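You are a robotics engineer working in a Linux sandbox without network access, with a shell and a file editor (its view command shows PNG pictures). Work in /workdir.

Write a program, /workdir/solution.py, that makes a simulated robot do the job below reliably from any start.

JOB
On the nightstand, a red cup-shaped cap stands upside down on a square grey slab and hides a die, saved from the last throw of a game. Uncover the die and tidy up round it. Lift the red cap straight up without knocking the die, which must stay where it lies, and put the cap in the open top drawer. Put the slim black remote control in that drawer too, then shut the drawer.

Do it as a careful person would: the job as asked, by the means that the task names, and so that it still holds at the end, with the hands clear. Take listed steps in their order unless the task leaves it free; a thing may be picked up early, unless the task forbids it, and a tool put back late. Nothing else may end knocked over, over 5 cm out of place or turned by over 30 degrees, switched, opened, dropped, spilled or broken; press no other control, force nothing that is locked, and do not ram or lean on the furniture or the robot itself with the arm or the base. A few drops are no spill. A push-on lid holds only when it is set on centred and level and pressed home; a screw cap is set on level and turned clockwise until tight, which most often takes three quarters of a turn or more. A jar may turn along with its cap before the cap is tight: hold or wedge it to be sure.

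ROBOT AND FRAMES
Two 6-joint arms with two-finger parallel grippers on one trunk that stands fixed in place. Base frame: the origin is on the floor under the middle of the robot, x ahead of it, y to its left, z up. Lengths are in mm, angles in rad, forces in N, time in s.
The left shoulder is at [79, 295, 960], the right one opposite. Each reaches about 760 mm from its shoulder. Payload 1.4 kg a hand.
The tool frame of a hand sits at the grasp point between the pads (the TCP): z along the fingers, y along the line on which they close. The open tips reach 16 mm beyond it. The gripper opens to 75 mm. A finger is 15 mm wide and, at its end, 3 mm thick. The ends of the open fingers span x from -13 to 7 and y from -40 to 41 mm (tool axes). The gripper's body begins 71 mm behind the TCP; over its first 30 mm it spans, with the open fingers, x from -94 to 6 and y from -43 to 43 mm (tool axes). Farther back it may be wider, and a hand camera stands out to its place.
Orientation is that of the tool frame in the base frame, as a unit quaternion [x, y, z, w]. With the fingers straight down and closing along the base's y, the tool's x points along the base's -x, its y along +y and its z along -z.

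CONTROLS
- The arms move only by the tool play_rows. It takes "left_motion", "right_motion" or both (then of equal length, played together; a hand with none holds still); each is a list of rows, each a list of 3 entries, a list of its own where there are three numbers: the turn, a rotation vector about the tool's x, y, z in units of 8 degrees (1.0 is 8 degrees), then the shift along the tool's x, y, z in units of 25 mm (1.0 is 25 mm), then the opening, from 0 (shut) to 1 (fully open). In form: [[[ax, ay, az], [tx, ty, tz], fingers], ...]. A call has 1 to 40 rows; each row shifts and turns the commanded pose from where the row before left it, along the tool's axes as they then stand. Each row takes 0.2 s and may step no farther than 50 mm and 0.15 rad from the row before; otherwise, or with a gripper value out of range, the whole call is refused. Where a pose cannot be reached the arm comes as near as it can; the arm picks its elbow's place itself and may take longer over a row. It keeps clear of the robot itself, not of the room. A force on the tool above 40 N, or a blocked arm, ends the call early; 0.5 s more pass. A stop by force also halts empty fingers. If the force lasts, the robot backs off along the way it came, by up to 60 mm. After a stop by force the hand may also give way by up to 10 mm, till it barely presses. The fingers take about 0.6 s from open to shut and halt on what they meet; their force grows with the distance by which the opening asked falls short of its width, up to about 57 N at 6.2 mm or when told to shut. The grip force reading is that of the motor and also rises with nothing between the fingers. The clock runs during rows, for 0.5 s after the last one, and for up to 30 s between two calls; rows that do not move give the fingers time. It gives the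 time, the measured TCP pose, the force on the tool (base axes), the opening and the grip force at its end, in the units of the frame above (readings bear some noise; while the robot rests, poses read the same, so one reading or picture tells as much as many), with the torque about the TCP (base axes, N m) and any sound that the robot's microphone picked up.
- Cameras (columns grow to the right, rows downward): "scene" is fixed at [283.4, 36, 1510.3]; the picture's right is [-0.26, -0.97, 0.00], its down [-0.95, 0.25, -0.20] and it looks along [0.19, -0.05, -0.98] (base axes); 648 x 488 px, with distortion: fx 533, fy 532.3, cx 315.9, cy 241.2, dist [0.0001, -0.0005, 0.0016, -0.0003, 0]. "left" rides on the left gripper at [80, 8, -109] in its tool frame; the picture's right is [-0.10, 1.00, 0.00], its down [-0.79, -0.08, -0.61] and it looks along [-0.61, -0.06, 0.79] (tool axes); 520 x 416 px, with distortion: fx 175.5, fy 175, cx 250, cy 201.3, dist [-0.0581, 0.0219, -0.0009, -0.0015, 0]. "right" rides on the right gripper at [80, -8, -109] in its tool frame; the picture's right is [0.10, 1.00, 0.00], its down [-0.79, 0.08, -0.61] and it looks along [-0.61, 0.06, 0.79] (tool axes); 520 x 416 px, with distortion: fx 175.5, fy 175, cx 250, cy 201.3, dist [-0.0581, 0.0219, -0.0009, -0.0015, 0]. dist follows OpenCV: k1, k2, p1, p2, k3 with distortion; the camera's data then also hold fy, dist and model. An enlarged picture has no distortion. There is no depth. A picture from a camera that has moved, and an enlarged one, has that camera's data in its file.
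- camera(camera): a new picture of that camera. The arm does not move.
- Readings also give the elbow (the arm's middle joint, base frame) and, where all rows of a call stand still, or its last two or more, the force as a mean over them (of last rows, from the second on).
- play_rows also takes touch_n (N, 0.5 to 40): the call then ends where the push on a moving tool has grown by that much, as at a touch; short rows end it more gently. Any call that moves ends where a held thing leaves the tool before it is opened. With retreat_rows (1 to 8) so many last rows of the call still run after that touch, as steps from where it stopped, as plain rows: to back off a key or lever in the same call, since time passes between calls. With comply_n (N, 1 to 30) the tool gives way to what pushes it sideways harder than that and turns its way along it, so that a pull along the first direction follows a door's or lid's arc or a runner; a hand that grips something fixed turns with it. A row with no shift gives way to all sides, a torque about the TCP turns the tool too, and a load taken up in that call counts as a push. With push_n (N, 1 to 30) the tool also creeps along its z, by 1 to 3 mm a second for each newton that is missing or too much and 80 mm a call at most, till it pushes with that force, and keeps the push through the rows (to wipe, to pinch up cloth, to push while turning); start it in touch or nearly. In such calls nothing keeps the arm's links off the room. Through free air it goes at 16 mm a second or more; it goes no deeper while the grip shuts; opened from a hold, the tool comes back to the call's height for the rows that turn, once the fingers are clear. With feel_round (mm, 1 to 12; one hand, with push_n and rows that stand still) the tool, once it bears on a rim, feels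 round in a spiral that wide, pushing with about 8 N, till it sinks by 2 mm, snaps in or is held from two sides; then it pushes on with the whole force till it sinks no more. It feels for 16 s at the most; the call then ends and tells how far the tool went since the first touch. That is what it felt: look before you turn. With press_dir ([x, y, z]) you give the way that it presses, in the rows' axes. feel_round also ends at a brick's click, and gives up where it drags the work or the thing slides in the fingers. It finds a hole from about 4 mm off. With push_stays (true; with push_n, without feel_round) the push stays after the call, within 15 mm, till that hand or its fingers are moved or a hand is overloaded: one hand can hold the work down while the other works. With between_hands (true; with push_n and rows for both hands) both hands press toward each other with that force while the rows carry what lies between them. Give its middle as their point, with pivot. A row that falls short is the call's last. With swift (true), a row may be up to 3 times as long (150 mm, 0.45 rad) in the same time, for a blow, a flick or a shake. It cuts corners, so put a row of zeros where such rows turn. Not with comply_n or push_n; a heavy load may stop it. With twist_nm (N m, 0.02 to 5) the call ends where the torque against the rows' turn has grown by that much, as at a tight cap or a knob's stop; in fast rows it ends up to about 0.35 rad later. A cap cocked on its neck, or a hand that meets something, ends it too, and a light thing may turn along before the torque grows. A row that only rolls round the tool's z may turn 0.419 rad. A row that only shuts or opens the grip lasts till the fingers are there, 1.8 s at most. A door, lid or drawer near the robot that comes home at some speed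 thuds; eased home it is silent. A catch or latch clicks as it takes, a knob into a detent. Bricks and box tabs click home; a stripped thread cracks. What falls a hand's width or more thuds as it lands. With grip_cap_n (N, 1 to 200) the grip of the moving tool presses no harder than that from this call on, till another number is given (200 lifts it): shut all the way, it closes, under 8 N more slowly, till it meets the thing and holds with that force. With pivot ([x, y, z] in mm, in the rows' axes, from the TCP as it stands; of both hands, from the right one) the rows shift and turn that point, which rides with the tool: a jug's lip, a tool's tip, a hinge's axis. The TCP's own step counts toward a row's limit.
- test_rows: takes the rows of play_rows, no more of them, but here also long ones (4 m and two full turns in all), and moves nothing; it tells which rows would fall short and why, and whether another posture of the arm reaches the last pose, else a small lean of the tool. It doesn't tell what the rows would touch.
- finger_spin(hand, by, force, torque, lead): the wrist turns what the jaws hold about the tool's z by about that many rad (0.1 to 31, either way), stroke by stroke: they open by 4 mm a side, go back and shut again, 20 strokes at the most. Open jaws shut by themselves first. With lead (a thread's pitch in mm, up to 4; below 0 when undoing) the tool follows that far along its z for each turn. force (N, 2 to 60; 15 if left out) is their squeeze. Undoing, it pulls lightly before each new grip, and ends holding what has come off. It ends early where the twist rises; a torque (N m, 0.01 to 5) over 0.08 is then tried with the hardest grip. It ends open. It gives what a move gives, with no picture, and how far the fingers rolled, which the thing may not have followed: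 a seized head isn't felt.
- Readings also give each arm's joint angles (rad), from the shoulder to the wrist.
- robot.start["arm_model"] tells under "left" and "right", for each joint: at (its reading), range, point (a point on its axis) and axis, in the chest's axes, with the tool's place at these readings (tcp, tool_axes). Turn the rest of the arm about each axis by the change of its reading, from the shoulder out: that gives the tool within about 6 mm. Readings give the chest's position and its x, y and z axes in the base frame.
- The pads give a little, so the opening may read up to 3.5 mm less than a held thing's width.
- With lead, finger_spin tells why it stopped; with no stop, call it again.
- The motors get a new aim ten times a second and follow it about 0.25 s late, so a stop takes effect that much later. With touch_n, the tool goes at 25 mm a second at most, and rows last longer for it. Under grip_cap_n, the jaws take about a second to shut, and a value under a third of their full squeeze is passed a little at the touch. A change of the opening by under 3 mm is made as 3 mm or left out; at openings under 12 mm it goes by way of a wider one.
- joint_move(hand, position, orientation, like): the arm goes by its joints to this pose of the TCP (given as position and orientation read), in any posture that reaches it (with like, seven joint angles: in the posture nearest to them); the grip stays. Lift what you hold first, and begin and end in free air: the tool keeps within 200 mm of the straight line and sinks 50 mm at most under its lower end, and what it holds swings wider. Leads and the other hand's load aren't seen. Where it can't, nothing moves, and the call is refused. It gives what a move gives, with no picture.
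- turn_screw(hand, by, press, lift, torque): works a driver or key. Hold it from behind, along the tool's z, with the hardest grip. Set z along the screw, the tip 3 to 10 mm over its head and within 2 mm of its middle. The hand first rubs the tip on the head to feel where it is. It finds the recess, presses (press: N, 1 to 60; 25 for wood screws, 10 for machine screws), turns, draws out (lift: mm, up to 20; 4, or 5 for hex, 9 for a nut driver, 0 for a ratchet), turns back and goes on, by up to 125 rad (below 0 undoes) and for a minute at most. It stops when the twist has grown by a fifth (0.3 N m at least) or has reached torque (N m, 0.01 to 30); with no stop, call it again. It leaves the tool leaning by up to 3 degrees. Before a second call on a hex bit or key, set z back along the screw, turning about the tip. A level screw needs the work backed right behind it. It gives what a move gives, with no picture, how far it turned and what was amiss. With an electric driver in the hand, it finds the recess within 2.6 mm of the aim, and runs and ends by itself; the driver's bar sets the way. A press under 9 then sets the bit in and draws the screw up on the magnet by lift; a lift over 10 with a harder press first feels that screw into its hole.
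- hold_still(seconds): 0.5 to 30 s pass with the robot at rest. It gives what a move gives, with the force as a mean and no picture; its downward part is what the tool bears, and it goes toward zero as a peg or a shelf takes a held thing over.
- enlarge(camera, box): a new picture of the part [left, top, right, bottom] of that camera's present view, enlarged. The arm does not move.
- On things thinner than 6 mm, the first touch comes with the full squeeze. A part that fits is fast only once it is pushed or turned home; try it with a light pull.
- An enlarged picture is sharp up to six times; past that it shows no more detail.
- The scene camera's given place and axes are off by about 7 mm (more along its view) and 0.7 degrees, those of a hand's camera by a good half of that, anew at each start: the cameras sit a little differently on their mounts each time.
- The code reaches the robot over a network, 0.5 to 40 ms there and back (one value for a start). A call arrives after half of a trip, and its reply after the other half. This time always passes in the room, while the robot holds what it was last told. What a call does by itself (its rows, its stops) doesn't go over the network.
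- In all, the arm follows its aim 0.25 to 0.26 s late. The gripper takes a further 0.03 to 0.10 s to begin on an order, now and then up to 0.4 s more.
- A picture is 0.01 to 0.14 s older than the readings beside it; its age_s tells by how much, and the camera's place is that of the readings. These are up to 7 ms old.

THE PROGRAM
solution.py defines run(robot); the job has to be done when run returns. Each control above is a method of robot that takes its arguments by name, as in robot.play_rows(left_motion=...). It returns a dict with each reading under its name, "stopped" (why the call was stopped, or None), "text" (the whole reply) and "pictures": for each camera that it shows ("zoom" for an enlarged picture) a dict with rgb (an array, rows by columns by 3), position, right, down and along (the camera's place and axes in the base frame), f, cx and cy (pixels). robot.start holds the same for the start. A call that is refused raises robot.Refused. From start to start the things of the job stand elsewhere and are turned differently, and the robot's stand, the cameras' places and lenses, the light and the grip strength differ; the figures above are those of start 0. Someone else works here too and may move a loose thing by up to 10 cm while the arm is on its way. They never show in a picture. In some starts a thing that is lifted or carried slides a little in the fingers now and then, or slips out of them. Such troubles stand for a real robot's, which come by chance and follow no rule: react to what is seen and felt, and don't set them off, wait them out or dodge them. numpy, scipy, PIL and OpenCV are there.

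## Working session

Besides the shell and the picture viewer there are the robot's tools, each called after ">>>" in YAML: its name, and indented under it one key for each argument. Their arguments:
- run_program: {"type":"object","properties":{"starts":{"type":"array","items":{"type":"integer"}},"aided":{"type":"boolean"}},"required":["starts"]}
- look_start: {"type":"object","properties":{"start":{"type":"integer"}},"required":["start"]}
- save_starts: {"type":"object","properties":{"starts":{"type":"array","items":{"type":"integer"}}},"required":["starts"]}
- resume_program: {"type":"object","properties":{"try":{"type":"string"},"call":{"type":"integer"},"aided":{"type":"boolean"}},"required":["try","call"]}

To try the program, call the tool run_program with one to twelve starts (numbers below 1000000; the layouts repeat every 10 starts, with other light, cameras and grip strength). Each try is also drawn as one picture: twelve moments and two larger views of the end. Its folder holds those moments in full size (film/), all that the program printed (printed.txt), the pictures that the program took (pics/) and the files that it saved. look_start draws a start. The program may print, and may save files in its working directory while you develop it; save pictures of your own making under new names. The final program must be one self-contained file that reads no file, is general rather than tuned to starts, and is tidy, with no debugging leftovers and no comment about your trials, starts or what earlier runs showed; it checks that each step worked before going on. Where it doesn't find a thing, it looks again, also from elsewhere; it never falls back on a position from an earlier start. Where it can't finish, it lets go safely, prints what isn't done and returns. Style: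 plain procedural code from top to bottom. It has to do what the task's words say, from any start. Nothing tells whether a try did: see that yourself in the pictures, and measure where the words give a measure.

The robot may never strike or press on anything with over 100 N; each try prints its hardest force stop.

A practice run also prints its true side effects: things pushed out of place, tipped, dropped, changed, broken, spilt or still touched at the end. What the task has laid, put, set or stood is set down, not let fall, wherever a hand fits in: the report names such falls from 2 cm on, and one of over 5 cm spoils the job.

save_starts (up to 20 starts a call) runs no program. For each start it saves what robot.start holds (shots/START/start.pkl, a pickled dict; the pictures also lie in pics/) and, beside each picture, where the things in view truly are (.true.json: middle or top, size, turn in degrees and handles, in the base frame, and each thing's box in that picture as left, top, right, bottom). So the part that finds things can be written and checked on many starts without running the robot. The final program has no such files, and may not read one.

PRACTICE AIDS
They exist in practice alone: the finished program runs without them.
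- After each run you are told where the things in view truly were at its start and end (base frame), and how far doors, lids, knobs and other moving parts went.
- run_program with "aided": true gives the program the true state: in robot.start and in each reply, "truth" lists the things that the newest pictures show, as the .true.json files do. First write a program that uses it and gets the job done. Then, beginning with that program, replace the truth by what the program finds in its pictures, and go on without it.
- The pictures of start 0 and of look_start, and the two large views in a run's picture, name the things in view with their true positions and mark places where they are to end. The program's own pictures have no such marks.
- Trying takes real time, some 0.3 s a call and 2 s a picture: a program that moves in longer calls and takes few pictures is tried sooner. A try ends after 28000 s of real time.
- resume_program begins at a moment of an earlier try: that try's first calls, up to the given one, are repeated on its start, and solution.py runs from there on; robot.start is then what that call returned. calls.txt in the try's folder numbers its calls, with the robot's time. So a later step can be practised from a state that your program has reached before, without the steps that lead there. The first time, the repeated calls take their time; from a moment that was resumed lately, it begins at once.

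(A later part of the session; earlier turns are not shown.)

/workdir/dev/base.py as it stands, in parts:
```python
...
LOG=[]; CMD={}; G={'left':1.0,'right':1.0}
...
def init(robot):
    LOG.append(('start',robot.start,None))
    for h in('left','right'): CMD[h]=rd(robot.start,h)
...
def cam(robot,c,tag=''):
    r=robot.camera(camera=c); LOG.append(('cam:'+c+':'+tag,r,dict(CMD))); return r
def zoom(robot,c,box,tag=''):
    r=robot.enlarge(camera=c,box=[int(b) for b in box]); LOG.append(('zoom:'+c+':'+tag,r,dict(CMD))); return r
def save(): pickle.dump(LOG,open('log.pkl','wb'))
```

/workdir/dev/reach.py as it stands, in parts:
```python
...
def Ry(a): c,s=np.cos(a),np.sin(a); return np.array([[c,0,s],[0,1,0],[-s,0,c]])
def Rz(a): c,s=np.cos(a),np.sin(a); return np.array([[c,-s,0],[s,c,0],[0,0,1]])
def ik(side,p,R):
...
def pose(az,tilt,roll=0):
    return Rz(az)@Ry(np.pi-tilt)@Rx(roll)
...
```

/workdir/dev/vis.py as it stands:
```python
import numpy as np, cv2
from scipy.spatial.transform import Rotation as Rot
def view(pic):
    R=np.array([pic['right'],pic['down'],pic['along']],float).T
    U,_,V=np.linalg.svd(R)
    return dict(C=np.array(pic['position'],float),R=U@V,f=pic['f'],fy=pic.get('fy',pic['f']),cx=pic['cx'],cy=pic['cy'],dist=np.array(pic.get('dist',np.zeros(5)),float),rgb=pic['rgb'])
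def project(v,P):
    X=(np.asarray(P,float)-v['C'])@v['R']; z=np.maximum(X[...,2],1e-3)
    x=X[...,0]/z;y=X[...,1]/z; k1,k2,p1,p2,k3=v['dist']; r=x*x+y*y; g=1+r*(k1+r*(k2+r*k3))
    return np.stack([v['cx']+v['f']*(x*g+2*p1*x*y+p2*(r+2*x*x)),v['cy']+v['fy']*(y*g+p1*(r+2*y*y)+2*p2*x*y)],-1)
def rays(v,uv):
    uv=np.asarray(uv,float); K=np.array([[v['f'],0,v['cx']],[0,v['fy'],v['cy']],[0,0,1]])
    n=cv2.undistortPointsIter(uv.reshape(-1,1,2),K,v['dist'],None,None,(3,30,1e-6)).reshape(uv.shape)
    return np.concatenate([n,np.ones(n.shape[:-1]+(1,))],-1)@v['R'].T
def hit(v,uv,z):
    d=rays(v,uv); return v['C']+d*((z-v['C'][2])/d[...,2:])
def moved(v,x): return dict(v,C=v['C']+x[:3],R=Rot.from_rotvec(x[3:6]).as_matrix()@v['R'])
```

```bash
cd /workdir; D=$(ls -d runs/*_start2|tail -1); cat $D/printed.txt | sed -e 's/ w [0-9.]* None \[\]//' -e 's/  */ /g' | cut -c1-170 | grep -v '^push'; python3 - <<E
import pickle,re
for o in pickle.load(open('$D/probe.pkl','rb'))[:3]: print(o[:5],o[5][:300])
E
```

```text
jm t 1.1 [ 2.3 -0.4 -1.2] jerr [ 3. 12. -8. -3. 5. 3.] jvsik [-0. 1. -1. 1. -1. -0.]
jm t 2.3 [-1.3 -1.7 -5.7] jerr [-5. 11. 9. -9. 2. 5.] jvsik [-1. -1. 0. 1. -0. 1.]
jm t 3.5 [-0.2 0.1 5.1] jerr [ 0. -14. 9. 2. -3. -3.] jvsik [ 1. -2. 4. -3. -1. -3.]
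down rel [-3.2 -0.1 -4.2] off [-3.2 -0.1 -4.2] e [ 0. 108. 10. -115. 2. 1.] pre [ 0. 13. 5. -5. 2. 1.] now [ 2. 11. -4. -4. 1. 3.]
down rel [ 3. -0.6 3.6] off [ 3. -0.6 3.6] e [ 2. -2. -9. 1. 1. 3.] pre [ 3. -13. -5. -4. 1. 3.] now [ 3. -14. 7. -8. 1. 2.]
down rel [-1.3 0.4 -1. ] off [-1.3 0.4 -1. ] e [-0. -1. 12. -3. 1. 2.] pre [ 3. -14. 7. -8. 1. 2.] now [ 3. -9. -4. 1. -0. 3.]
side rel [ 0.1 3.1 -1.8] off [-0.9 0.1 -1.8] e [ 5. 5. -14. 7. 3. 7.] pre [ 3. 13. -5. 3. -0. 3.] now [ 5. 14. -15. 12. 3. 3.]
side rel [2.6 2.6 3.3] off [ 1.6 -0.4 3.3] e [ 2. 1. -10. 9. 6. 0.] pre [ 5. 14. -15. 12. 3. 3.] now [ 6. 13. -2. 1. 7. 3.]
up rel [-0.2 0.7 1. ] off [-0.2 0.7 -2. ] e [ 1. -4. -5. 12. 4. 0.] pre [ 6. -13. -5. 3. 7. 3.] now [ 5. -12. -16. 16. 5. 5.]
up rel [-1.6 1.4 2.8] off [-1.6 1.4 -3.2] e [ -1. -6. -10. 19. 2. 2.] pre [ 5. -13. -16. 16. 5. 5.] now [ 5. -15. -21. 17. 6. 5.]
up rel [ 0.4 1.2 10. ] off [0.4 1.2 0. ] e [ -1. -11. -6. 10. 3. 2.] pre [ 5. -15. -21. 17. 6. 5.] now [ 4. -23. -3. -0. 5. 4.]
up rel [ 0.4 -1.8 15.8] off [ 0.4 -1.8 0.8] e [ -1. -18. 18. -7. 2. 1.] pre [ -3. -23. 5. -3. 5. 4.] now [ -0. -23. 8. -3. 4. 4.]
up rel [-1.8 1.1 21.2] off [-1.8 1.1 -0.8] e [ 3. -14. 2. 15. 1. 1.] pre [ 3. -23. 8. 3. 4. 4.] now [ 2. -17. -8. 7. 3. 3.]
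up rel [-0.3 1. 29. ] off [-0.3 1. -1. ] e [ -1. -8. -18. 22. 0. 0.] pre [ 2. -17. -8. 7. 3. 3.] now [ 2. -22. 0. -2. 3. 3.]
up rel [-2.2 -0.6 38. ] off [-2.2 -0.6 -2. ] e [ -1. -22. 2. 14. -0. -0.] pre [ -3. -22. 5. 3. 3. 3.] now [ -1. -23. 2. -2. 3. 0.]
jm t 22.5 [-4.3 -1. -5.7] jerr [-6. 14. -1. 2. 2. 1.] jvsik [ 0. 1. -2. 1. -1. 0.]
down rel [-0.1 0.5 -0.7] off [-0.1 0.5 -0.7] e [ 6. 83. 22. -121. -3. -1.] pre [ 6. 13. 5. -3. -3. -1.] now [ 4. 9. 9. -6. -3. -1.]
down rel [-1.5 -0.5 -2.2] off [-1.5 -0.5 -2.2] e [-2. -4. 4. -3. -3. -1.] pre [ -3. -13. 9. -6. -3. -1.] now [ -1. -17. 8. -4. -1. -3.]
down rel [-1.3 1.2 -1.7] off [-1.3 1.2 -1.7] e [ 2. -4. -1. 2. -1. -3.] pre [ 3. -17. 8. -4. -1. -3.] now [ 1. -20. 6. -7. -2. -2.]
side rel [ 1.3 2.1 -0.4] off [ 0.3 -0.9 -0.4] e [ 5. -5. 1. -2. -2. 4.] pre [ 3. -20. 6. -7. -2. -2.] now [ 3. -21. 5. -1. -3. -1.]
side rel [-1. 3.1 1. ] off [-2. 0.1 1. ] e [-0. -0. -1. 4. -3. 5.] pre [ 3. -21. 5. 3. -3. -1.] now [ 4. -10. -12. 10. -2. -3.]
up rel [0.6 0.2 3. ] off [0.6 0.2 0. ] e [-1. -6. -1. 8. -2. 2.] pre [ 4. -13. -12. 10. -2. -3.] now [ 2. -14. -9. 10. -4. -2.]
up rel [-2.1 -1.1 4.9] off [-2.1 -1.1 -1.1] e [-3. -7. 1. 7. -4. 3.] pre [ -3. -14. -9. 10. -4. -2.] now [ 0. -19. -6. 4. -2. -0.]
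up rel [-1.5 0.5 11.3] off [-1.5 0.5 1.3] e [ 3. -13. 3. 3. -2. 4.] pre [ 3. -19. 5. 4. -2. -0.] now [ 2. -11. -5. 3. -2. -2.]
up rel [-1.9 1.3 12.9] off [-1.9 1.3 -2.1] e [ -1. -2. -12. 13. -2. 3.] pre [ 2. -13. -5. 3. -2. -2.] now [ 1. -16. -10. 3. -2. -2.]
up rel [-0.9 -1.4 20.8] off [-0.9 -1.4 -1.2] e [ -2. -17. -7. 17. -2. 3.] pre [ -3. -16. -10. 3. -2. -2.] now [ -0. -22. -4. -1. -1. -1.]
up rel [ 3.5 -2.2 34.1] off [ 3.5 -2.2 4.1] e [ 3. -21. 2. 16. -1. 4.] pre [ 3. -22. -4. 3. -1. -1.] now [ 3. -13. -3. 8. -1. -1.]
up rel [-1. 0.6 38.8] off [-1. 0.6 -1.2] e [ 0. -9. -4. 30. -1. 3.] pre [ 3. -13. -5. 8. -1. -1.] now [ 1. -14. -9. 10. -3. -3.]
jm t 40.9 [ 1.2 -0.3 -0.6] jerr [-8. 12. -9. 4. -9. -6.] jvsik [-0. 0. -0. 0. -1. -0.]
 right t 42.9 cmd [ 280. -320. 900.] err [ 0.3 -0.5 -0.9] deg [-0.23 0.11 -0. ] F [3.3, 0.6, 0.8]
jm t 44.3 [0.5 1.7 2.6] jerr [ -0. -11. 5. -3. -4. 5.] jvsik [ 1. 1. -1. 2. 0. -0.]
 right t 48.0 cmd [250. -60. 545.] err [0.7 0.9 4.3] deg [ 0.32 0. -0.16] F [0.7, -1.1, 2.2]
 [-2.1, -1.55, 3.61] [0.01, 0.02, -0.01] [-5. 14. -7. 5. 4. -9.]
 [-3.33, -0.98, 4.1] [-0.05, -0.16, -0.02] [-13. 14. -9. -3. 11. -15.]
 [-5.74, -0.77, 5.14] [-0.09, -0.18, -0.04] [-19. 14. -14. -20. 35. -23.]
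 [-6.24, -0.2, 5.23] [-0.08, -0.21, -0.05] [-20. 15. -12. -29. 44. -24.]
 [-6.24, -0.17, 5.11] [-0.02, -0.15, -0.03] [-21. 15. -14. -31. 46. -27.]
 [-6.11, -0.22, 4.77] [-0.01, -0.19, 0.02] [-22. 15. -16. -32. 46. -30.]
 [-6.55, -0.62, 6.07] [-0.08, -0.13, 0.0] [-21. 16. -14. -36. 47. -28.]
 [-6.59, -0.65, 6.37] [0.02, -0.17, 0.0] [-23. 15. -15. -36. 47. -28.]
 [-7.24, -1.09, 6.55] [-0.07, -0.14, -0.02] [-22. 14. -14. -39. 46. -28.]
 [-7.07, -1.28, 6.11] [-0.06, -0.14, -0.03] [-22. 17. -18. -38. 47. -25.]
 [-7.34, -1.33, 6.46] [-0.03, -0.15, -0.03] [-23. 17. -20. -40. 47. -26.]
 [-7.04, -0.51, 5.81] [-0.05, -0.19, -0.05] [-23. 17. -19. -43. 47. -28.]
 [-7.41, -0.81, 6.03] [-0.11, -0.15, -0.02] [-23. 18. -21. -42. 46. -26.]
 [-6.69, -0.5, 5.69] [-0.07, -0.05, -0.04] [-22. 16. -18. -49. 46. -29.]
(-200, 560, 0, 0, 0) right hand would fall short: row 23, 24, 25, 26, 27, 28, 29, 30, 31, 32 (row 23: the arm would meet the robot's body; short by 5.0 mm and 0.0 rad; no clear posture reaches the last pose from here; it does with the tool turned by [-0.367, 0.367, 0.0] rad about the base axes)
(-200, 560, 90, 0, 0) right hand would fall short: row 18, 19, 20, 21, 22, 23, 24, 25, 26, 27, 28, 29, 30, 31, 32 (row 18: the arm would meet the robot's body; short by 10.0 mm and 0.0 rad; no clear posture reaches the last pose from here)
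(-200, 560, 0, 35, 0) right hand would fall short: row 6, 7, 8, 9, 10, 11, 12, 13, 14, 15, 16, 17, 18, 19, 20, 21, 22, 23, 24, 25, 26, 27, 28, 29, 30, 31, 32 (row 6: the arm would meet the robot's body; short by 4.0 mm and 0.0 rad; no clear posture reaches the last pose from here)
```

```bash
cd /workdir/dev; cat > selfc.py <<'E'
import pickle,re,numpy as np
from reach import ik,pose,Ry,Rz,Rx
from vis import *
np.set_printoptions(precision=0,suppress=True,linewidth=170)
def frames(side,q):
    A=Rz(-side*q[0]); p=np.array([60,300*side,960.])+A@[20,0,0]
    A=A@Ry(q[1]); e=p+A@[0,0,264]; A4=A@Ry(q[3]); j5=e+A4@[-60,0,245]; A5=A4@Ry(q[4]); w=j5+A5@[0,0,74]
    return e,A4,j5,A5,w
def bd(p): return np.hypot(max(p[0]-130,0),max(p[2]-893,843-p[2],0))
for y,z,az,t,ro,tx in pickle.load(open('../runs/004_start2/probe.pkl','rb')):
    m=re.search(r'\(row (\d+): ([^;]*); short by ([\d.]+)',tx)
    if not m or int(m[1])<3: print(y,z,az,t,ro,tx[:100]); continue
    x=330-8*(int(m[1])-2)+float(m[3]); R=pose(*np.radians([az,t,ro])); p=np.array([x,y,z]); q,_=ik(-1,p,R); e,A4,j5,A5,w=frames(-1,q)
    fa=[e+A4@[-60,0,s] for s in np.linspace(0,245,50)]; k=np.argmin([bd(f) for f in fa])
    print(y,z,az,t,ro,'x',x,m[2][-12:],'j5',j5,'%.0f'%bd(j5),'fore %.0f at %d'%(bd(fa[k]),k*5),'w %.0f'%bd(w),'cam',p+R@[86,-8,-117],'q4 %.2f q5 %.2f'%(q[3],q[4]))
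V,Z=pickle.load(open('geo.pkl','rb'))
print(hit(Z[0],[[185,487],[647,350]],893))
E
python3 selfc.py
```

```text
-200 560 0 0 0 x 167.0 robot's body j5 [ 211. -200.  800.] 92 fore 92 at 245 w 142 cam [  81. -208.  677.] q4 2.47 q5 -0.61
-200 560 90 0 0 x 212.0 robot's body j5 [ 212. -156.  800.] 92 fore 92 at 235 w 143 cam [ 220. -286.  677.] q4 2.38 q5 -0.48
-200 560 0 35 0 x 302.0 robot's body j5 [ 209. -219.  785.] 98 fore 98 at 245 w 166 cam [ 164. -208.  607.] q4 2.46 q5 -1.24
-200 560 90 0 -25 x 125.0 robot's body j5 [ 211. -140.  781.] 102 fore 96 at 210 w 148 cam [ 182. -286.  663.] q4 2.29 q5 -0.15
-200 560 60 30 0 x 260.0 robot's body j5 [ 210. -249.  794.] 93 fore 93 at 245 w 159 cam [ 200. -319.  618.] q4 2.52 q5 -1.15
-200 560 0 -20 0 every row is in reach
-200 700 0 0 0 x 266.0 robot's body j5 [ 310. -200.  940.] 186 fore 186 at 245 w 180 cam [ 180. -208.  817.] q4 2.37 q5 0.14
-200 700 90 0 0 x 193.0 robot's body j5 [ 193. -156.  940.] 79 fore 79 at 245 w 63 cam [ 201. -286.  817.] q4 2.68 q5 -0.06
-200 700 0 35 0 x 255.0 robot's body j5 [ 166. -222.  926.] 49 fore 49 at 245 w 66 cam [ 117. -208.  747.] q4 2.93 q5 -0.92
-200 700 90 0 -25 x 169.0 robot's body j5 [ 259. -140.  920.] 132 fore 132 at 245 w 109 cam [ 226. -286.  803.] q4 2.42 q5 0.38
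-200 700 60 30 0 x 213.0 robot's body j5 [ 162. -252.  933.] 51 fore 51 at 245 w 60 cam [ 153. -319.  758.] q4 3.01 q5 -0.90
-200 700 0 -20 0 x 218.0 robot's body j5 [ 338. -191.  911.] 209 fore 209 at 240 w 186 cam [ 177. -208.  839.] q4 2.22 q5 0.46
-100 560 0 0 0 x 168.0 robot's body j5 [ 212. -100.  800.] 92 fore 89 at 220 w 143 cam [  82. -108.  677.] q4 2.23 q5 -0.30
-100 560 90 0 0 x 212.0 robot's body j5 [212. -56. 800.] 92 fore 85 at 210 w 143 cam [ 220. -186.  677.] q4 2.09 q5 -0.16
-100 560 0 35 0 x 291.0 robot's body j5 [ 212. -123.  789.] 98 fore 93 at 215 w 158 cam [ 153. -108.  607.] q4 2.27 q5 -0.82
-100 560 90 0 -25 x 133.0 robot's body j5 [212. -41. 783.] 102 fore 86 at 190 w 151 cam [ 190. -186.  663.] q4 1.99 q5 0.10
-100 560 60 30 0 x 259.0 robot's body j5 [ 210. -163.  791.] 96 fore 94 at 225 w 158 cam [ 199. -219.  618.] q4 2.37 q5 -1.03
-100 560 0 -20 0 x 99.0 robot's body j5 [206. -88. 774.] 103 fore 87 at 190 w 157 cam [  58. -108.  699.] q4 2.13 q5 -0.11
-100 700 0 0 0 x 267.0 robot's body j5 [ 311. -100.  940.] 187 fore 187 at 245 w 181 cam [ 181. -108.  817.] q4 2.13 q5 0.29
-100 700 90 0 0 x 193.0 robot's body j5 [193. -56. 940.] 79 fore 79 at 245 w 63 cam [ 201. -186.  817.] q4 2.33 q5 0.17
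-100 700 0 35 0 x 256.0 robot's body j5 [ 181. -122.  930.] 63 fore 63 at 245 w 67 cam [ 118. -108.  747.] q4 2.60 q5 -0.43
-100 700 90 0 -25 x 169.0 robot's body j5 [251. -40. 922.] 124 fore 124 at 245 w 109 cam [ 226. -186.  803.] q4 2.12 q5 0.50
-100 700 60 30 0 x 214.0 robot's body j5 [ 168. -167.  930.] 53 fore 53 at 245 w 61 cam [ 154. -219.  758.] q4 2.78 q5 -0.72
-100 700 0 -20 0 x 218.0 robot's body j5 [332. -87. 912.] 203 fore 202 at 220 w 186 cam [ 177. -108.  839.] q4 2.00 q5 0.56
0 560 0 0 0 x 192.0 robot's body j5 [236.  -0. 800.] 114 fore 103 at 150 w 158 cam [106.  -8. 677.] q4 1.81 q5 0.07
0 560 90 0 0 x 212.0 robot's body j5 [212.  44. 800.] 92 fore 75 at 145 w 143 cam [220. -86. 677.] q4 1.67 q5 0.18
0 560 0 35 0 x 283.0 robot's body j5 [212. -21. 792.] 97 fore 84 at 195 w 153 cam [145.  -8. 607.] q4 1.93 q5 -0.38
0 560 90 0 -25 x 136.0 robot's body j5 [211.  56. 784.] 101 fore 72 at 125 w 153 cam [193. -86. 663.] q4 1.56 q5 0.38
0 560 60 30 0 x 254.0 robot's body j5 [211. -70. 790.] 97 fore 87 at 200 w 155 cam [ 194. -119.  618.] q4 2.11 q5 -0.75
0 560 0 -20 0 x 143.0 robot's body j5 [248.  12. 774.] 137 fore 112 at 120 w 180 cam [102.  -8. 699.] q4 1.66 q5 0.29
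0 700 0 0 0 x 267.0 robot's body j5 [311.   0. 940.] 187 fore 187 at 230 w 181 cam [181.  -8. 817.] q4 1.77 q5 0.49
0 700 90 0 0 x 193.0 robot's body j5 [193.  44. 940.] 79 fore 79 at 245 w 63 cam [201. -86. 817.] q4 1.90 q5 0.42
0 700 0 35 0 x 255.0 robot's body j5 [187. -19. 933.] 70 fore 70 at 245 w 66 cam [117.  -8. 747.] q4 2.19 q5 -0.05
0 700 90 0 -25 x 169.0 robot's body j5 [246.  58. 923.] 120 fore 120 at 245 w 109 cam [226. -86. 803.] q4 1.70 q5 0.70
0 700 60 30 0 x 213.0 robot's body j5 [174. -72. 930.] 58 fore 58 at 245 w 60 cam [ 153. -119.  758.] q4 2.43 q5 -0.46
0 700 0 -20 0 x 218.0 robot's body j5 [327.  13. 913.] 198 fore 193 at 195 w 186 cam [177.  -8. 839.] q4 1.64 q5 0.72
80 560 0 0 0 x 168.0 robot's body j5 [212.  80. 800.] 92 fore 71 at 140 w 143 cam [ 82.  72. 677.] q4 1.48 q5 0.31
80 560 90 0 0 x 212.0 robot's body j5 [212. 124. 800.] 92 fore 64 at 125 w 143 cam [220.  -6. 677.] q4 1.19 q5 0.49
80 560 0 35 0 x 279.0 robot's body j5 [212.  62. 793.] 96 fore 73 at 135 w 151 cam [141.  72. 607.] q4 1.56 q5 -0.03
80 560 90 0 -25 right hand would fall short: row 1, 2, 3, 4, 5, 6, 7, 8, 9, 10, 11, 12, 13, 14, 27, 28, 29, 30, 31, 
80 560 60 30 0 x 250.0 robot's body j5 [211.   8. 790.] 97 fore 79 at 140 w 152 cam [190. -39. 618.] q4 1.81 q5 -0.49
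80 560 0 -20 0 right hand would fall short: row 1, 2, 3, 4, 5, 6, 7, 8, 9, 29, 30, 31, 32 (row 1: joint 4 at its en
80 700 0 0 0 x 266.0 robot's body j5 [310.  80. 940.] 186 fore 183 at 205 w 180 cam [180.  72. 817.] q4 1.38 q5 0.70
80 700 90 0 0 x 193.0 robot's body j5 [193. 124. 940.] 79 fore 79 at 245 w 63 cam [201.  -6. 817.] q4 1.45 q5 0.66
80 700 0 35 0 x 254.0 robot's body j5 [189.  64. 934.] 72 fore 72 at 245 w 65 cam [116.  72. 747.] q4 1.80 q5 0.23
80 700 90 0 -25 right hand would fall short: row 1, 2, 3, 4, 5, 6, 7, 23, 24, 25, 26, 27, 28, 29, 30, 31, 32 (row 1:
80 700 60 30 0 x 214.0 robot's body j5 [178.   7. 930.] 61 fore 61 at 245 w 61 cam [154. -39. 758.] q4 2.09 q5 -0.24
80 700 0 -20 0 right hand would fall short: row 1, 2, 3, 17, 18, 19, 20, 21, 22, 23, 24, 25, 26, 27, 28, 29, 30, 31
[[ 169.  216.  893.]
 [ 175. -328.  893.]]
```

```bash
cd /workdir; cat > dev/e4.py <<'E'
def jm(robot,h,p,R):
    p=np.array(p,float); r=robot.joint_move(hand=h,position=list(p),orientation=list(Rot.from_matrix(R).as_quat())); CMD[h]=(p,R); LOG.append(('jm',r,dict(CMD))); return r
def run(robot):
    init(robot)
    jm(robot,'left',[280,320,900],pose(0,0)); jm(robot,'right',[280,-320,900],pose(0,0))
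    for x in(0,320):
        for y in(0,241): zoom(robot,'scene',[x,y,x+328,y+247])
    for h,P in(('left',[([440,160,790],pose(-20,15)),([520,120,730],pose(-20,30))]),('right',[([430,-60,790],pose(35,20)),([500,30,730],pose(35,35))])):
        cam(robot,h)
        for p,R in P:
            jm(robot,h,p,R); robot.hold_still(seconds=.5); cam(robot,h)
        jm(robot,h,[280,320 if h=='left' else -320,900],pose(0,0))
    save()
E
cat dev/base.py dev/e4.py > solution.py
```

```text
(no output)
```

>>> run_program:
  starts: [1,2,3,4,5,6,7,8,9,10]

```text
start 1: the program ran to its end; ended at 13 s after 22 calls; force stops 0; side effects: none; picture: runs/005_start1/film.png
truly, at the start (base frame, mm): lid middle [544.0, 177.0, 644.0], turned 135.0 degrees; top nightstand drawer compartment top [524.0, -94.0, 437.0], turned -45.0 degrees; television remote middle [677.0, 203.0, 607.0], turned -154.0 degrees; top nightstand drawer middle [524.0, -93.0, 469.0], slid to 270.0 (shut 0.0, open 330.0); plaster model base middle [544.0, 177.0, 609.0], turned 135.0 degrees; remote quieter button middle [660.0, 238.0, 616.0], slid to -0.0 (shut 0.0, open 2.0); remote louder button middle [670.0, 217.0, 616.0], slid to -0.0 (shut 0.0, open 2.0); remote source button middle [680.0, 197.0, 616.0], slid to -0.0 (shut 0.0, open 2.0); nickel middle [398.0, -116.0, 438.0], turned 35.0 degrees; dime middle [367.0, -87.0, 438.0], turned 3.0 degrees; nickel middle [427.0, -87.0, 438.0], turned -102.0 degrees; quarter middle [340.0, -59.0, 438.0], turned -28.0 degrees; dime middle [401.0, -58.0, 438.0], turned -9.0 degrees; remote power button middle [690.0, 176.0, 616.0], slid to -0.0 (shut 0.0, open 2.0); quarter middle [370.0, -28.0, 438.0], turned 30.0 degrees; nickel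 middle [459.0, -58.0, 438.0], turned -11.0 degrees
truly, at the end (base frame, mm): lid middle [544.0, 177.0, 644.0], turned 135.0 degrees; top nightstand drawer compartment top [524.0, -94.0, 437.0], turned -45.0 degrees; television remote middle [677.0, 203.0, 607.0], turned -154.0 degrees; top nightstand drawer middle [524.0, -93.0, 469.0], slid to 270.0 (shut 0.0, open 330.0); plaster model base middle [544.0, 177.0, 609.0], turned 135.0 degrees
truly, parts that move: top nightstand drawer slides from 0 (shut) to 330 (open) mm: 270 at the start, 270 to 270 on the way, 270 at the end; remote quieter button slides from 0 (shut) to 2 (open) mm: -0 at the start, -0 to -0 on the way, -0 at the end; remote louder button slides from 0 (shut) to 2 (open) mm: -0 at the start, -0 to -0 on the way, -0 at the end; remote source button slides from 0 (shut) to 2 (open) mm: -0 at the start, -0 to -0 on the way, -0 at the end; remote power button slides from 0 (shut) to 2 (open) mm: -0 at the start, -0 to -0 on the way, -0 at the end; handheld console power button slides from 0 (shut) to 2 (open) mm: -0 at the start, -0 to -0 on the way, -0 at the end; handheld console right thumb stick turns from 0 (shut) to 20 (open) degrees: -0 at the start, -0 to -0 on the way, -0 at the end

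start 2: the program ran to its end; ended at 13 s after 22 calls; force stops 0; side effects: none; picture: runs/005_start2/film.png
truly, at the start (base frame, mm): lid middle [660.0, 140.0, 644.0], turned 90.0 degrees; top nightstand drawer compartment top [454.0, -37.0, 437.0], turned -90.0 degrees; television remote middle [697.0, 57.0, 607.0], turned -85.0 degrees; top nightstand drawer middle [455.0, -37.0, 469.0], slid to 270.0 (shut 0.0, open 330.0); remote quieter button middle [658.0, 53.0, 616.0], slid to -0.0 (shut 0.0, open 2.0); oat bar middle [374.0, -130.0, 445.0], turned -91.0 degrees; handheld console power button middle [701.0, -51.0, 620.0], slid to -0.0 (shut 0.0, open 2.0); oat bar middle [456.0, -134.0, 445.0], turned -84.0 degrees; remote louder button middle [681.0, 55.0, 616.0], slid to -0.0 (shut 0.0, open 2.0); handheld console middle [721.0, -126.0, 611.0], turned 92.0 degrees; oat bar middle [532.0, -127.0, 445.0], turned -87.0 degrees; nickel middle [391.0, 37.0, 438.0], turned -147.0 degrees; nickel middle [349.0, 36.0, 438.0], turned -10.0 degrees; handheld console right thumb stick middle [739.0, -50.0, 623.0], turned to -0.0 degrees (shut 0.0, open 20.0); nickel middle [433.0, 34.0, 438.0], turned -56.0 degrees; remote source button middle [704.0, 58.0, 616.0], slid to -0.0 (shut 0.0, open 2.0)
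truly, at the end (base frame, mm): lid middle [660.0, 140.0, 644.0], turned 90.0 degrees; top nightstand drawer compartment top [454.0, -37.0, 437.0], turned -90.0 degrees; television remote middle [697.0, 57.0, 607.0], turned -85.0 degrees; top nightstand drawer middle [455.0, -37.0, 469.0], slid to 270.0 (shut 0.0, open 330.0)
truly, parts that move: top nightstand drawer slides from 0 (shut) to 330 (open) mm: 270 at the start, 270 to 270 on the way, 270 at the end; remote quieter button slides from 0 (shut) to 2 (open) mm: -0 at the start, -0 to -0 on the way, -0 at the end; handheld console power button slides from 0 (shut) to 2 (open) mm: -0 at the start, -0 to -0 on the way, -0 at the end; remote louder button slides from 0 (shut) to 2 (open) mm: -0 at the start, -0 to -0 on the way, -0 at the end; handheld console right thumb stick turns from 0 (shut) to 20 (open) degrees: -0 at the start, -0 to -0 on the way, -0 at the end; remote source button slides from 0 (shut) to 2 (open) mm: -0 at the start, -0 to -0 on the way, -0 at the end; remote power button slides from 0 (shut) to 2 (open) mm: -0 at the start, -0 to -0 on the way, -0 at the end

start 3: the program ran to its end; ended at 13 s after 22 calls; force stops 0; side effects: none; picture: runs/005_start3/film.png
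truly, at the start (base frame, mm): lid middle [610.0, 140.0, 644.0], turned 90.0 degrees; top nightstand drawer compartment top [404.0, -37.0, 437.0], turned -90.0 degrees; television remote middle [682.0, 37.0, 607.0], turned 93.0 degrees; top nightstand drawer middle [405.0, -37.0, 469.0], slid to 270.0 (shut 0.0, open 330.0); handheld console power button middle [651.0, -51.0, 620.0], slid to -0.0 (shut 0.0, open 2.0); handheld console middle [671.0, -126.0, 611.0], turned 92.0 degrees; remote power button middle [652.0, 36.0, 616.0], slid to -0.0 (shut 0.0, open 2.0); handheld console right thumb stick middle [689.0, -50.0, 623.0], turned to -0.0 degrees (shut 0.0, open 20.0); handheld console left thumb stick middle [694.0, -202.0, 623.0], turned to -0.0 degrees (shut 0.0, open 20.0); oat bar middle [406.0, -134.0, 445.0], turned -84.0 degrees; remote source button middle [675.0, 37.0, 616.0], slid to -0.0 (shut 0.0, open 2.0); oat bar middle [324.0, -130.0, 445.0], turned -91.0 degrees; oat bar middle [482.0, -127.0, 445.0], turned -87.0 degrees; plaster model base middle [610.0, 140.0, 609.0], turned 90.0 degrees; remote louder button middle [698.0, 38.0, 616.0], slid to -0.0 (shut 0.0, open 2.0); nickel middle [383.0, 34.0, 438.0], turned -56.0 degrees
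truly, at the end (base frame, mm): lid middle [610.0, 140.0, 644.0], turned 90.0 degrees; top nightstand drawer compartment top [404.0, -37.0, 437.0], turned -90.0 degrees; television remote middle [682.0, 37.0, 607.0], turned 93.0 degrees; top nightstand drawer middle [405.0, -37.0, 469.0], slid to 270.0 (shut 0.0, open 330.0)
truly, parts that move: top nightstand drawer slides from 0 (shut) to 330 (open) mm: 270 at the start, 270 to 270 on the way, 270 at the end; handheld console power button slides from 0 (shut) to 2 (open) mm: -0 at the start, -0 to -0 on the way, -0 at the end; remote power button slides from 0 (shut) to 2 (open) mm: -0 at the start, -0 to -0 on the way, -0 at the end; handheld console right thumb stick turns from 0 (shut) to 20 (open) degrees: -0 at the start, -0 to -0 on the way, -0 at the end; handheld console left thumb stick turns from 0 (shut) to 20 (open) degrees: -0 at the start, -0 to -0 on the way, -0 at the end; remote source button slides from 0 (shut) to 2 (open) mm: -0 at the start, -0 to -0 on the way, -0 at the end; remote louder button slides from 0 (shut) to 2 (open) mm: -0 at the start, -0 to -0 on the way, -0 at the end; remote quieter button slides from 0 (shut) to 2 (open) mm: -0 at the start, -0 to -0 on the way, -0 at the end

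start 4: the program ran to its end; ended at 14 s after 22 calls; force stops 0; side effects: none; picture: runs/005_start4/film.png
truly, at the start (base frame, mm): lid middle [610.0, 140.0, 644.0], turned 90.0 degrees; top nightstand drawer compartment top [404.0, -37.0, 437.0], turned -90.0 degrees; television remote middle [638.0, 38.0, 607.0], turned -70.0 degrees; top nightstand drawer middle [405.0, -37.0, 469.0], slid to 270.0 (shut 0.0, open 330.0); plaster model base middle [610.0, 140.0, 609.0], turned 90.0 degrees; oat bar middle [324.0, -130.0, 445.0], turned -91.0 degrees; remote quieter button middle [601.0, 24.0, 616.0], slid to -0.0 (shut 0.0, open 2.0); oat bar middle [406.0, -134.0, 445.0], turned -84.0 degrees; handheld console power button middle [651.0, -51.0, 620.0], slid to -0.0 (shut 0.0, open 2.0); handheld console middle [671.0, -126.0, 611.0], turned 92.0 degrees; remote louder button middle [623.0, 32.0, 616.0], slid to -0.0 (shut 0.0, open 2.0); oat bar middle [482.0, -127.0, 445.0], turned -87.0 degrees; handheld console right thumb stick middle [689.0, -50.0, 623.0], turned to -0.0 degrees (shut 0.0, open 20.0); remote source button middle [645.0, 40.0, 616.0], slid to -0.0 (shut 0.0, open 2.0); remote power button middle [666.0, 48.0, 616.0], slid to -0.0 (shut 0.0, open 2.0); nickel middle [383.0, 34.0, 438.0], turned -56.0 degrees
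truly, at the end (base frame, mm): lid middle [610.0, 140.0, 644.0], turned 90.0 degrees; top nightstand drawer compartment top [404.0, -37.0, 437.0], turned -90.0 degrees; television remote middle [638.0, 38.0, 607.0], turned -70.0 degrees; top nightstand drawer middle [405.0, -37.0, 469.0], slid to 270.0 (shut 0.0, open 330.0)
truly, parts that move: top nightstand drawer slides from 0 (shut) to 330 (open) mm: 270 at the start, 270 to 270 on the way, 270 at the end; remote quieter button slides from 0 (shut) to 2 (open) mm: -0 at the start, -0 to -0 on the way, -0 at the end; handheld console power button slides from 0 (shut) to 2 (open) mm: -0 at the start, -0 to -0 on the way, -0 at the end; remote louder button slides from 0 (shut) to 2 (open) mm: -0 at the start, -0 to -0 on the way, -0 at the end; handheld console right thumb stick turns from 0 (shut) to 20 (open) degrees: -0 at the start, -0 to -0 on the way, -0 at the end; remote source button slides from 0 (shut) to 2 (open) mm: -0 at the start, -0 to -0 on the way, -0 at the end; remote power button slides from 0 (shut) to 2 (open) mm: -0 at the start, -0 to -0 on the way, -0 at the end; handheld console left thumb stick turns from 0 (shut) to 20 (open) degrees: -0 at the start, -0 to -0 on the way, -0 at the end

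start 5: the program ran to its end; ended at 13 s after 22 calls; force stops 0; side effects: none; picture: runs/005_start5/film.png
truly, at the start (base frame, mm): lid middle [360.0, 110.0, 644.0], turned 180.0 degrees; top nightstand drawer compartment top [537.0, -96.0, 437.0], turned 0.0 degrees; television remote middle [452.0, 269.0, 607.0], turned 17.0 degrees; top nightstand drawer middle [537.0, -96.0, 469.0], slid to 270.0 (shut 0.0, open 330.0); remote quieter button middle [464.0, 232.0, 616.0], slid to -0.0 (shut 0.0, open 2.0); remote louder button middle [457.0, 254.0, 616.0], slid to -0.0 (shut 0.0, open 2.0); remote source button middle [450.0, 275.0, 616.0], slid to -0.0 (shut 0.0, open 2.0); remote power button middle [443.0, 297.0, 616.0], slid to -0.0 (shut 0.0, open 2.0); plaster model base middle [360.0, 110.0, 609.0], turned 180.0 degrees; handheld console right thumb stick middle [550.0, 189.0, 623.0], turned to -0.0 degrees (shut 0.0, open 20.0); handheld console power button middle [551.0, 151.0, 620.0], slid to -0.0 (shut 0.0, open 2.0); handheld console middle [626.0, 171.0, 611.0], turned -178.0 degrees; handheld console left thumb stick middle [702.0, 194.0, 623.0], turned to -0.0 degrees (shut 0.0, open 20.0); bedside lamp middle [718.0, 425.0, 846.0], turned 180.0 degrees
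truly, at the end (base frame, mm): lid middle [360.0, 110.0, 644.0], turned 180.0 degrees; top nightstand drawer compartment top [537.0, -96.0, 437.0], turned 0.0 degrees; television remote middle [452.0, 269.0, 607.0], turned 17.0 degrees; top nightstand drawer middle [537.0, -96.0, 469.0], slid to 270.0 (shut 0.0, open 330.0); remote power button middle [443.0, 297.0, 616.0], slid to -0.0 (shut 0.0, open 2.0); remote source button middle [450.0, 275.0, 616.0], slid to -0.0 (shut 0.0, open 2.0); remote louder button middle [457.0, 254.0, 616.0], slid to -0.0 (shut 0.0, open 2.0); remote quieter button middle [464.0, 232.0, 616.0], slid to -0.0 (shut 0.0, open 2.0); plaster model base middle [360.0, 110.0, 609.0], turned 180.0 degrees; handheld console right thumb stick middle [550.0, 189.0, 623.0], turned to -0.0 degrees (shut 0.0, open 20.0); handheld console power button middle [551.0, 151.0, 620.0], slid to -0.0 (shut 0.0, open 2.0)
truly, parts that move: top nightstand drawer slides from 0 (shut) to 330 (open) mm: 270 at the start, 270 to 270 on the way, 270 at the end; remote quieter button slides from 0 (shut) to 2 (open) mm: -0 at the start, -0 to -0 on the way, -0 at the end; remote louder button slides from 0 (shut) to 2 (open) mm: -0 at the start, -0 to -0 on the way, -0 at the end; remote source button slides from 0 (shut) to 2 (open) mm: -0 at the start, -0 to -0 on the way, -0 at the end; remote power button slides from 0 (shut) to 2 (open) mm: -0 at the start, -0 to -0 on the way, -0 at the end; handheld console right thumb stick turns from 0 (shut) to 20 (open) degrees: -0 at the start, -0 to -0 on the way, -0 at the end; handheld console power button slides from 0 (shut) to 2 (open) mm: -0 at the start, -0 to -0 on the way, -0 at the end; handheld console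 left thumb stick turns from 0 (shut) to 20 (open) degrees: -0 at the start, -0 to -0 on the way, -0 at the end

start 6: the program ran to its end; ended at 13 s after 22 calls; force stops 0; side effects: none; picture: runs/005_start6/film.png
truly, at the start (base frame, mm): lid middle [474.0, 177.0, 644.0], turned 135.0 degrees; top nightstand drawer compartment top [453.0, -94.0, 437.0], turned -45.0 degrees; television remote middle [575.0, 213.0, 607.0], turned -145.0 degrees; top nightstand drawer middle [453.0, -93.0, 469.0], slid to 270.0 (shut 0.0, open 330.0); plaster model base middle [474.0, 177.0, 609.0], turned 135.0 degrees; remote quieter button middle [552.0, 245.0, 616.0], slid to -0.0 (shut 0.0, open 2.0); remote louder button middle [566.0, 226.0, 616.0], slid to -0.0 (shut 0.0, open 2.0); remote source button middle [579.0, 207.0, 616.0], slid to -0.0 (shut 0.0, open 2.0); remote power button middle [592.0, 188.0, 616.0], slid to -0.0 (shut 0.0, open 2.0); handheld console power button middle [638.0, 71.0, 620.0], slid to -0.0 (shut 0.0, open 2.0); handheld console right thumb stick middle [664.0, 99.0, 623.0], turned to -0.0 degrees (shut 0.0, open 20.0); nickel middle [328.0, -116.0, 438.0], turned 35.0 degrees; oat bar middle [462.0, -217.0, 445.0], turned -46.0 degrees; nickel middle [357.0, -87.0, 438.0], turned -102.0 degrees; dime middle [297.0, -87.0, 438.0], turned 3.0 degrees; dime middle [330.0, -58.0, 438.0], turned -9.0 degrees
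truly, at the end (base frame, mm): lid middle [474.0, 177.0, 644.0], turned 135.0 degrees; top nightstand drawer compartment top [453.0, -94.0, 437.0], turned -45.0 degrees; television remote middle [575.0, 213.0, 607.0], turned -145.0 degrees; top nightstand drawer middle [453.0, -93.0, 469.0], slid to 270.0 (shut 0.0, open 330.0); plaster model base middle [474.0, 177.0, 609.0], turned 135.0 degrees; remote quieter button middle [552.0, 245.0, 616.0], slid to -0.0 (shut 0.0, open 2.0); remote louder button middle [566.0, 226.0, 616.0], slid to -0.0 (shut 0.0, open 2.0); remote source button middle [579.0, 207.0, 616.0], slid to -0.0 (shut 0.0, open 2.0); remote power button middle [592.0, 188.0, 616.0], slid to -0.0 (shut 0.0, open 2.0)
truly, parts that move: top nightstand drawer slides from 0 (shut) to 330 (open) mm: 270 at the start, 270 to 270 on the way, 270 at the end; remote quieter button slides from 0 (shut) to 2 (open) mm: -0 at the start, -0 to -0 on the way, -0 at the end; remote louder button slides from 0 (shut) to 2 (open) mm: -0 at the start, -0 to -0 on the way, -0 at the end; remote source button slides from 0 (shut) to 2 (open) mm: -0 at the start, -0 to -0 on the way, -0 at the end; remote power button slides from 0 (shut) to 2 (open) mm: -0 at the start, -0 to -0 on the way, -0 at the end; handheld console power button slides from 0 (shut) to 2 (open) mm: -0 at the start, -0 to -0 on the way, -0 at the end; handheld console right thumb stick turns from 0 (shut) to 20 (open) degrees: -0 at the start, -0 to -0 on the way, -0 at the end; handheld console left thumb stick turns from 0 (shut) to 20 (open) degrees: -0 at the start, -0 to -0 on the way, -0 at the end

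start 7: the program ran to its end; ended at 13 s after 22 calls; force stops 0; side effects: none; picture: runs/005_start7/film.png
truly, at the start (base frame, mm): lid middle [610.0, 140.0, 644.0], turned 90.0 degrees; top nightstand drawer compartment top [404.0, -37.0, 437.0], turned -90.0 degrees; television remote middle [633.0, 5.0, 607.0], turned 132.0 degrees; top nightstand drawer middle [405.0, -37.0, 469.0], slid to 270.0 (shut 0.0, open 330.0); remote power button middle [611.0, -15.0, 616.0], slid to -0.0 (shut 0.0, open 2.0); handheld console power button middle [651.0, -51.0, 620.0], slid to -0.0 (shut 0.0, open 2.0); handheld console middle [671.0, -126.0, 611.0], turned 92.0 degrees; handheld console left thumb stick middle [694.0, -202.0, 623.0], turned to -0.0 degrees (shut 0.0, open 20.0); plaster model base middle [610.0, 140.0, 609.0], turned 90.0 degrees; remote source button middle [628.0, 0.0, 616.0], slid to -0.0 (shut 0.0, open 2.0); handheld console right thumb stick middle [689.0, -50.0, 623.0], turned to -0.0 degrees (shut 0.0, open 20.0); remote louder button middle [645.0, 16.0, 616.0], slid to -0.0 (shut 0.0, open 2.0); remote quieter button middle [662.0, 31.0, 616.0], slid to -0.0 (shut 0.0, open 2.0); oat bar middle [406.0, -134.0, 445.0], turned -84.0 degrees; oat bar middle [482.0, -127.0, 445.0], turned -87.0 degrees; oat bar middle [324.0, -130.0, 445.0], turned -91.0 degrees
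truly, at the end (base frame, mm): lid middle [610.0, 140.0, 644.0], turned 90.0 degrees; top nightstand drawer compartment top [404.0, -37.0, 437.0], turned -90.0 degrees; television remote middle [633.0, 5.0, 607.0], turned 132.0 degrees; top nightstand drawer middle [405.0, -37.0, 469.0], slid to 270.0 (shut 0.0, open 330.0)
truly, parts that move: top nightstand drawer slides from 0 (shut) to 330 (open) mm: 270 at the start, 270 to 270 on the way, 270 at the end; remote power button slides from 0 (shut) to 2 (open) mm: -0 at the start, -0 to -0 on the way, -0 at the end; handheld console power button slides from 0 (shut) to 2 (open) mm: -0 at the start, -0 to -0 on the way, -0 at the end; handheld console left thumb stick turns from 0 (shut) to 20 (open) degrees: -0 at the start, -0 to -0 on the way, -0 at the end; remote source button slides from 0 (shut) to 2 (open) mm: -0 at the start, -0 to -0 on the way, -0 at the end; handheld console right thumb stick turns from 0 (shut) to 20 (open) degrees: -0 at the start, -0 to -0 on the way, -0 at the end; remote louder button slides from 0 (shut) to 2 (open) mm: -0 at the start, -0 to -0 on the way, -0 at the end; remote quieter button slides from 0 (shut) to 2 (open) mm: -0 at the start, -0 to -0 on the way, -0 at the end

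start 8: the program ran to its end; ended at 13 s after 22 calls; force stops 0; side effects: none; picture: runs/005_start8/film.png
truly, at the start (base frame, mm): lid middle [360.0, 110.0, 644.0], turned 180.0 degrees; top nightstand drawer compartment top [537.0, -96.0, 437.0], turned 0.0 degrees; television remote middle [473.0, 229.0, 607.0], turned 5.0 degrees; top nightstand drawer middle [537.0, -96.0, 469.0], slid to 270.0 (shut 0.0, open 330.0); plaster model base middle [360.0, 110.0, 609.0], turned 180.0 degrees; remote quieter button middle [476.0, 190.0, 616.0], slid to -0.0 (shut 0.0, open 2.0); remote louder button middle [474.0, 213.0, 616.0], slid to -0.0 (shut 0.0, open 2.0); remote source button middle [473.0, 236.0, 616.0], slid to -0.0 (shut 0.0, open 2.0); remote power button middle [471.0, 259.0, 616.0], slid to -0.0 (shut 0.0, open 2.0); handheld console right thumb stick middle [550.0, 189.0, 623.0], turned to -0.0 degrees (shut 0.0, open 20.0); handheld console power button middle [551.0, 151.0, 620.0], slid to -0.0 (shut 0.0, open 2.0); handheld console middle [626.0, 171.0, 611.0], turned -178.0 degrees; quarter middle [381.0, -159.0, 438.0], turned 75.0 degrees; quarter middle [382.0, -202.0, 438.0], turned 17.0 degrees; quarter middle [382.0, -116.0, 438.0], turned -64.0 degrees; dime middle [424.0, -157.0, 438.0], turned 36.0 degrees
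truly, at the end (base frame, mm): lid middle [360.0, 110.0, 644.0], turned 180.0 degrees; top nightstand drawer compartment top [537.0, -96.0, 437.0], turned 0.0 degrees; television remote middle [473.0, 229.0, 607.0], turned 5.0 degrees; top nightstand drawer middle [537.0, -96.0, 469.0], slid to 270.0 (shut 0.0, open 330.0); remote power button middle [471.0, 259.0, 616.0], slid to -0.0 (shut 0.0, open 2.0); remote source button middle [473.0, 236.0, 616.0], slid to -0.0 (shut 0.0, open 2.0); remote louder button middle [474.0, 213.0, 616.0], slid to -0.0 (shut 0.0, open 2.0); plaster model base middle [360.0, 110.0, 609.0], turned 180.0 degrees; remote quieter button middle [476.0, 190.0, 616.0], slid to -0.0 (shut 0.0, open 2.0); handheld console right thumb stick middle [550.0, 189.0, 623.0], turned to -0.0 degrees (shut 0.0, open 20.0); handheld console power button middle [551.0, 151.0, 620.0], slid to -0.0 (shut 0.0, open 2.0)
truly, parts that move: top nightstand drawer slides from 0 (shut) to 330 (open) mm: 270 at the start, 270 to 270 on the way, 270 at the end; remote quieter button slides from 0 (shut) to 2 (open) mm: -0 at the start, -0 to -0 on the way, -0 at the end; remote louder button slides from 0 (shut) to 2 (open) mm: -0 at the start, -0 to -0 on the way, -0 at the end; remote source button slides from 0 (shut) to 2 (open) mm: -0 at the start, -0 to -0 on the way, -0 at the end; remote power button slides from 0 (shut) to 2 (open) mm: -0 at the start, -0 to -0 on the way, -0 at the end; handheld console right thumb stick turns from 0 (shut) to 20 (open) degrees: -0 at the start, -0 to -0 on the way, -0 at the end; handheld console power button slides from 0 (shut) to 2 (open) mm: -0 at the start, -0 to -0 on the way, -0 at the end; handheld console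 left thumb stick turns from 0 (shut) to 20 (open) degrees: -0 at the start, -0 to -0 on the way, -0 at the end

start 9: the program ran to its end; ended at 13 s after 22 calls; force stops 0; side effects: none; picture: runs/005_start9/film.png
truly, at the start (base frame, mm): lid middle [410.0, 60.0, 644.0], turned 180.0 degrees; top nightstand drawer compartment top [587.0, -146.0, 437.0], turned 0.0 degrees; television remote middle [507.0, 223.0, 607.0], turned -73.0 degrees; top nightstand drawer middle [587.0, -146.0, 469.0], slid to 270.0 (shut 0.0, open 330.0); plaster model base middle [410.0, 60.0, 609.0], turned 180.0 degrees; remote quieter button middle [470.0, 211.0, 616.0], slid to -0.0 (shut 0.0, open 2.0); remote louder button middle [492.0, 218.0, 616.0], slid to -0.0 (shut 0.0, open 2.0); remote source button middle [514.0, 225.0, 616.0], slid to -0.0 (shut 0.0, open 2.0); remote power button middle [536.0, 232.0, 616.0], slid to -0.0 (shut 0.0, open 2.0); handheld console power button middle [601.0, 101.0, 620.0], slid to -0.0 (shut 0.0, open 2.0); handheld console right thumb stick middle [600.0, 139.0, 623.0], turned to -0.0 degrees (shut 0.0, open 20.0); quarter middle [432.0, -252.0, 438.0], turned 17.0 degrees; quarter middle [431.0, -209.0, 438.0], turned 75.0 degrees; dime middle [471.0, -252.0, 438.0], turned 48.0 degrees; dime middle [474.0, -207.0, 438.0], turned 36.0 degrees; quarter middle [432.0, -166.0, 438.0], turned -64.0 degrees
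truly, at the end (base frame, mm): lid middle [410.0, 60.0, 644.0], turned 180.0 degrees; top nightstand drawer compartment top [587.0, -146.0, 437.0], turned 0.0 degrees; television remote middle [507.0, 223.0, 607.0], turned -73.0 degrees; top nightstand drawer middle [587.0, -146.0, 469.0], slid to 270.0 (shut 0.0, open 330.0); remote quieter button middle [470.0, 211.0, 616.0], slid to -0.0 (shut 0.0, open 2.0); remote louder button middle [492.0, 218.0, 616.0], slid to -0.0 (shut 0.0, open 2.0); remote source button middle [514.0, 225.0, 616.0], slid to -0.0 (shut 0.0, open 2.0); remote power button middle [536.0, 232.0, 616.0], slid to -0.0 (shut 0.0, open 2.0); plaster model base middle [410.0, 60.0, 609.0], turned 180.0 degrees
truly, parts that move: top nightstand drawer slides from 0 (shut) to 330 (open) mm: 270 at the start, 270 to 270 on the way, 270 at the end; remote quieter button slides from 0 (shut) to 2 (open) mm: -0 at the start, -0 to -0 on the way, -0 at the end; remote louder button slides from 0 (shut) to 2 (open) mm: -0 at the start, -0 to -0 on the way, -0 at the end; remote source button slides from 0 (shut) to 2 (open) mm: -0 at the start, -0 to -0 on the way, -0 at the end; remote power button slides from 0 (shut) to 2 (open) mm: -0 at the start, -0 to -0 on the way, -0 at the end; handheld console power button slides from 0 (shut) to 2 (open) mm: -0 at the start, -0 to -0 on the way, -0 at the end; handheld console right thumb stick turns from 0 (shut) to 20 (open) degrees: -0 at the start, -0 to -0 on the way, -0 at the end; handheld console left thumb stick turns from 0 (shut) to 20 (open) degrees: -0 at the start, -0 to -0 on the way, -0 at the end

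start 10: the program ran to its end; ended at 13 s after 22 calls; force stops 0; side effects: none; picture: runs/005_start10/film.png
truly, at the start (base frame, mm): lid middle [610.0, 140.0, 644.0], turned 90.0 degrees; top nightstand drawer compartment top [404.0, -37.0, 437.0], turned -90.0 degrees; television remote middle [657.0, 23.0, 607.0], turned 97.0 degrees; top nightstand drawer middle [405.0, -37.0, 469.0], slid to 270.0 (shut 0.0, open 330.0); plaster model base middle [610.0, 140.0, 609.0], turned 90.0 degrees; remote power button middle [627.0, 19.0, 616.0], slid to -0.0 (shut 0.0, open 2.0); remote source button middle [650.0, 22.0, 616.0], slid to -0.0 (shut 0.0, open 2.0); oat bar middle [406.0, -134.0, 445.0], turned -84.0 degrees; oat bar middle [324.0, -130.0, 445.0], turned -91.0 degrees; handheld console middle [671.0, -126.0, 611.0], turned 92.0 degrees; remote louder button middle [673.0, 25.0, 616.0], slid to -0.0 (shut 0.0, open 2.0); oat bar middle [482.0, -127.0, 445.0], turned -87.0 degrees; quarter middle [427.0, 118.0, 438.0], turned -65.0 degrees; quarter middle [385.0, 118.0, 438.0], turned -154.0 degrees; remote quieter button middle [696.0, 28.0, 616.0], slid to -0.0 (shut 0.0, open 2.0); quarter middle [341.0, 119.0, 438.0], turned -15.0 degrees
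truly, at the end (base frame, mm): lid middle [610.0, 140.0, 644.0], turned 90.0 degrees; top nightstand drawer compartment top [404.0, -37.0, 437.0], turned -90.0 degrees; television remote middle [657.0, 23.0, 607.0], turned 97.0 degrees; top nightstand drawer middle [405.0, -37.0, 469.0], slid to 270.0 (shut 0.0, open 330.0)
truly, parts that move: top nightstand drawer slides from 0 (shut) to 330 (open) mm: 270 at the start, 270 to 270 on the way, 270 at the end; remote power button slides from 0 (shut) to 2 (open) mm: -0 at the start, -0 to -0 on the way, -0 at the end; remote source button slides from 0 (shut) to 2 (open) mm: -0 at the start, -0 to -0 on the way, -0 at the end; remote louder button slides from 0 (shut) to 2 (open) mm: -0 at the start, -0 to -0 on the way, -0 at the end; remote quieter button slides from 0 (shut) to 2 (open) mm: -0 at the start, -0 to -0 on the way, -0 at the end; handheld console left thumb stick turns from 0 (shut) to 20 (open) degrees: -0 at the start, -0 to -0 on the way, -0 at the end; handheld console power button slides from 0 (shut) to 2 (open) mm: -0 at the start, -0 to -0 on the way, -0 at the end; handheld console right thumb stick turns from 0 (shut) to 20 (open) degrees: -0 at the start, -0 to -0 on the way, -0 at the end
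```

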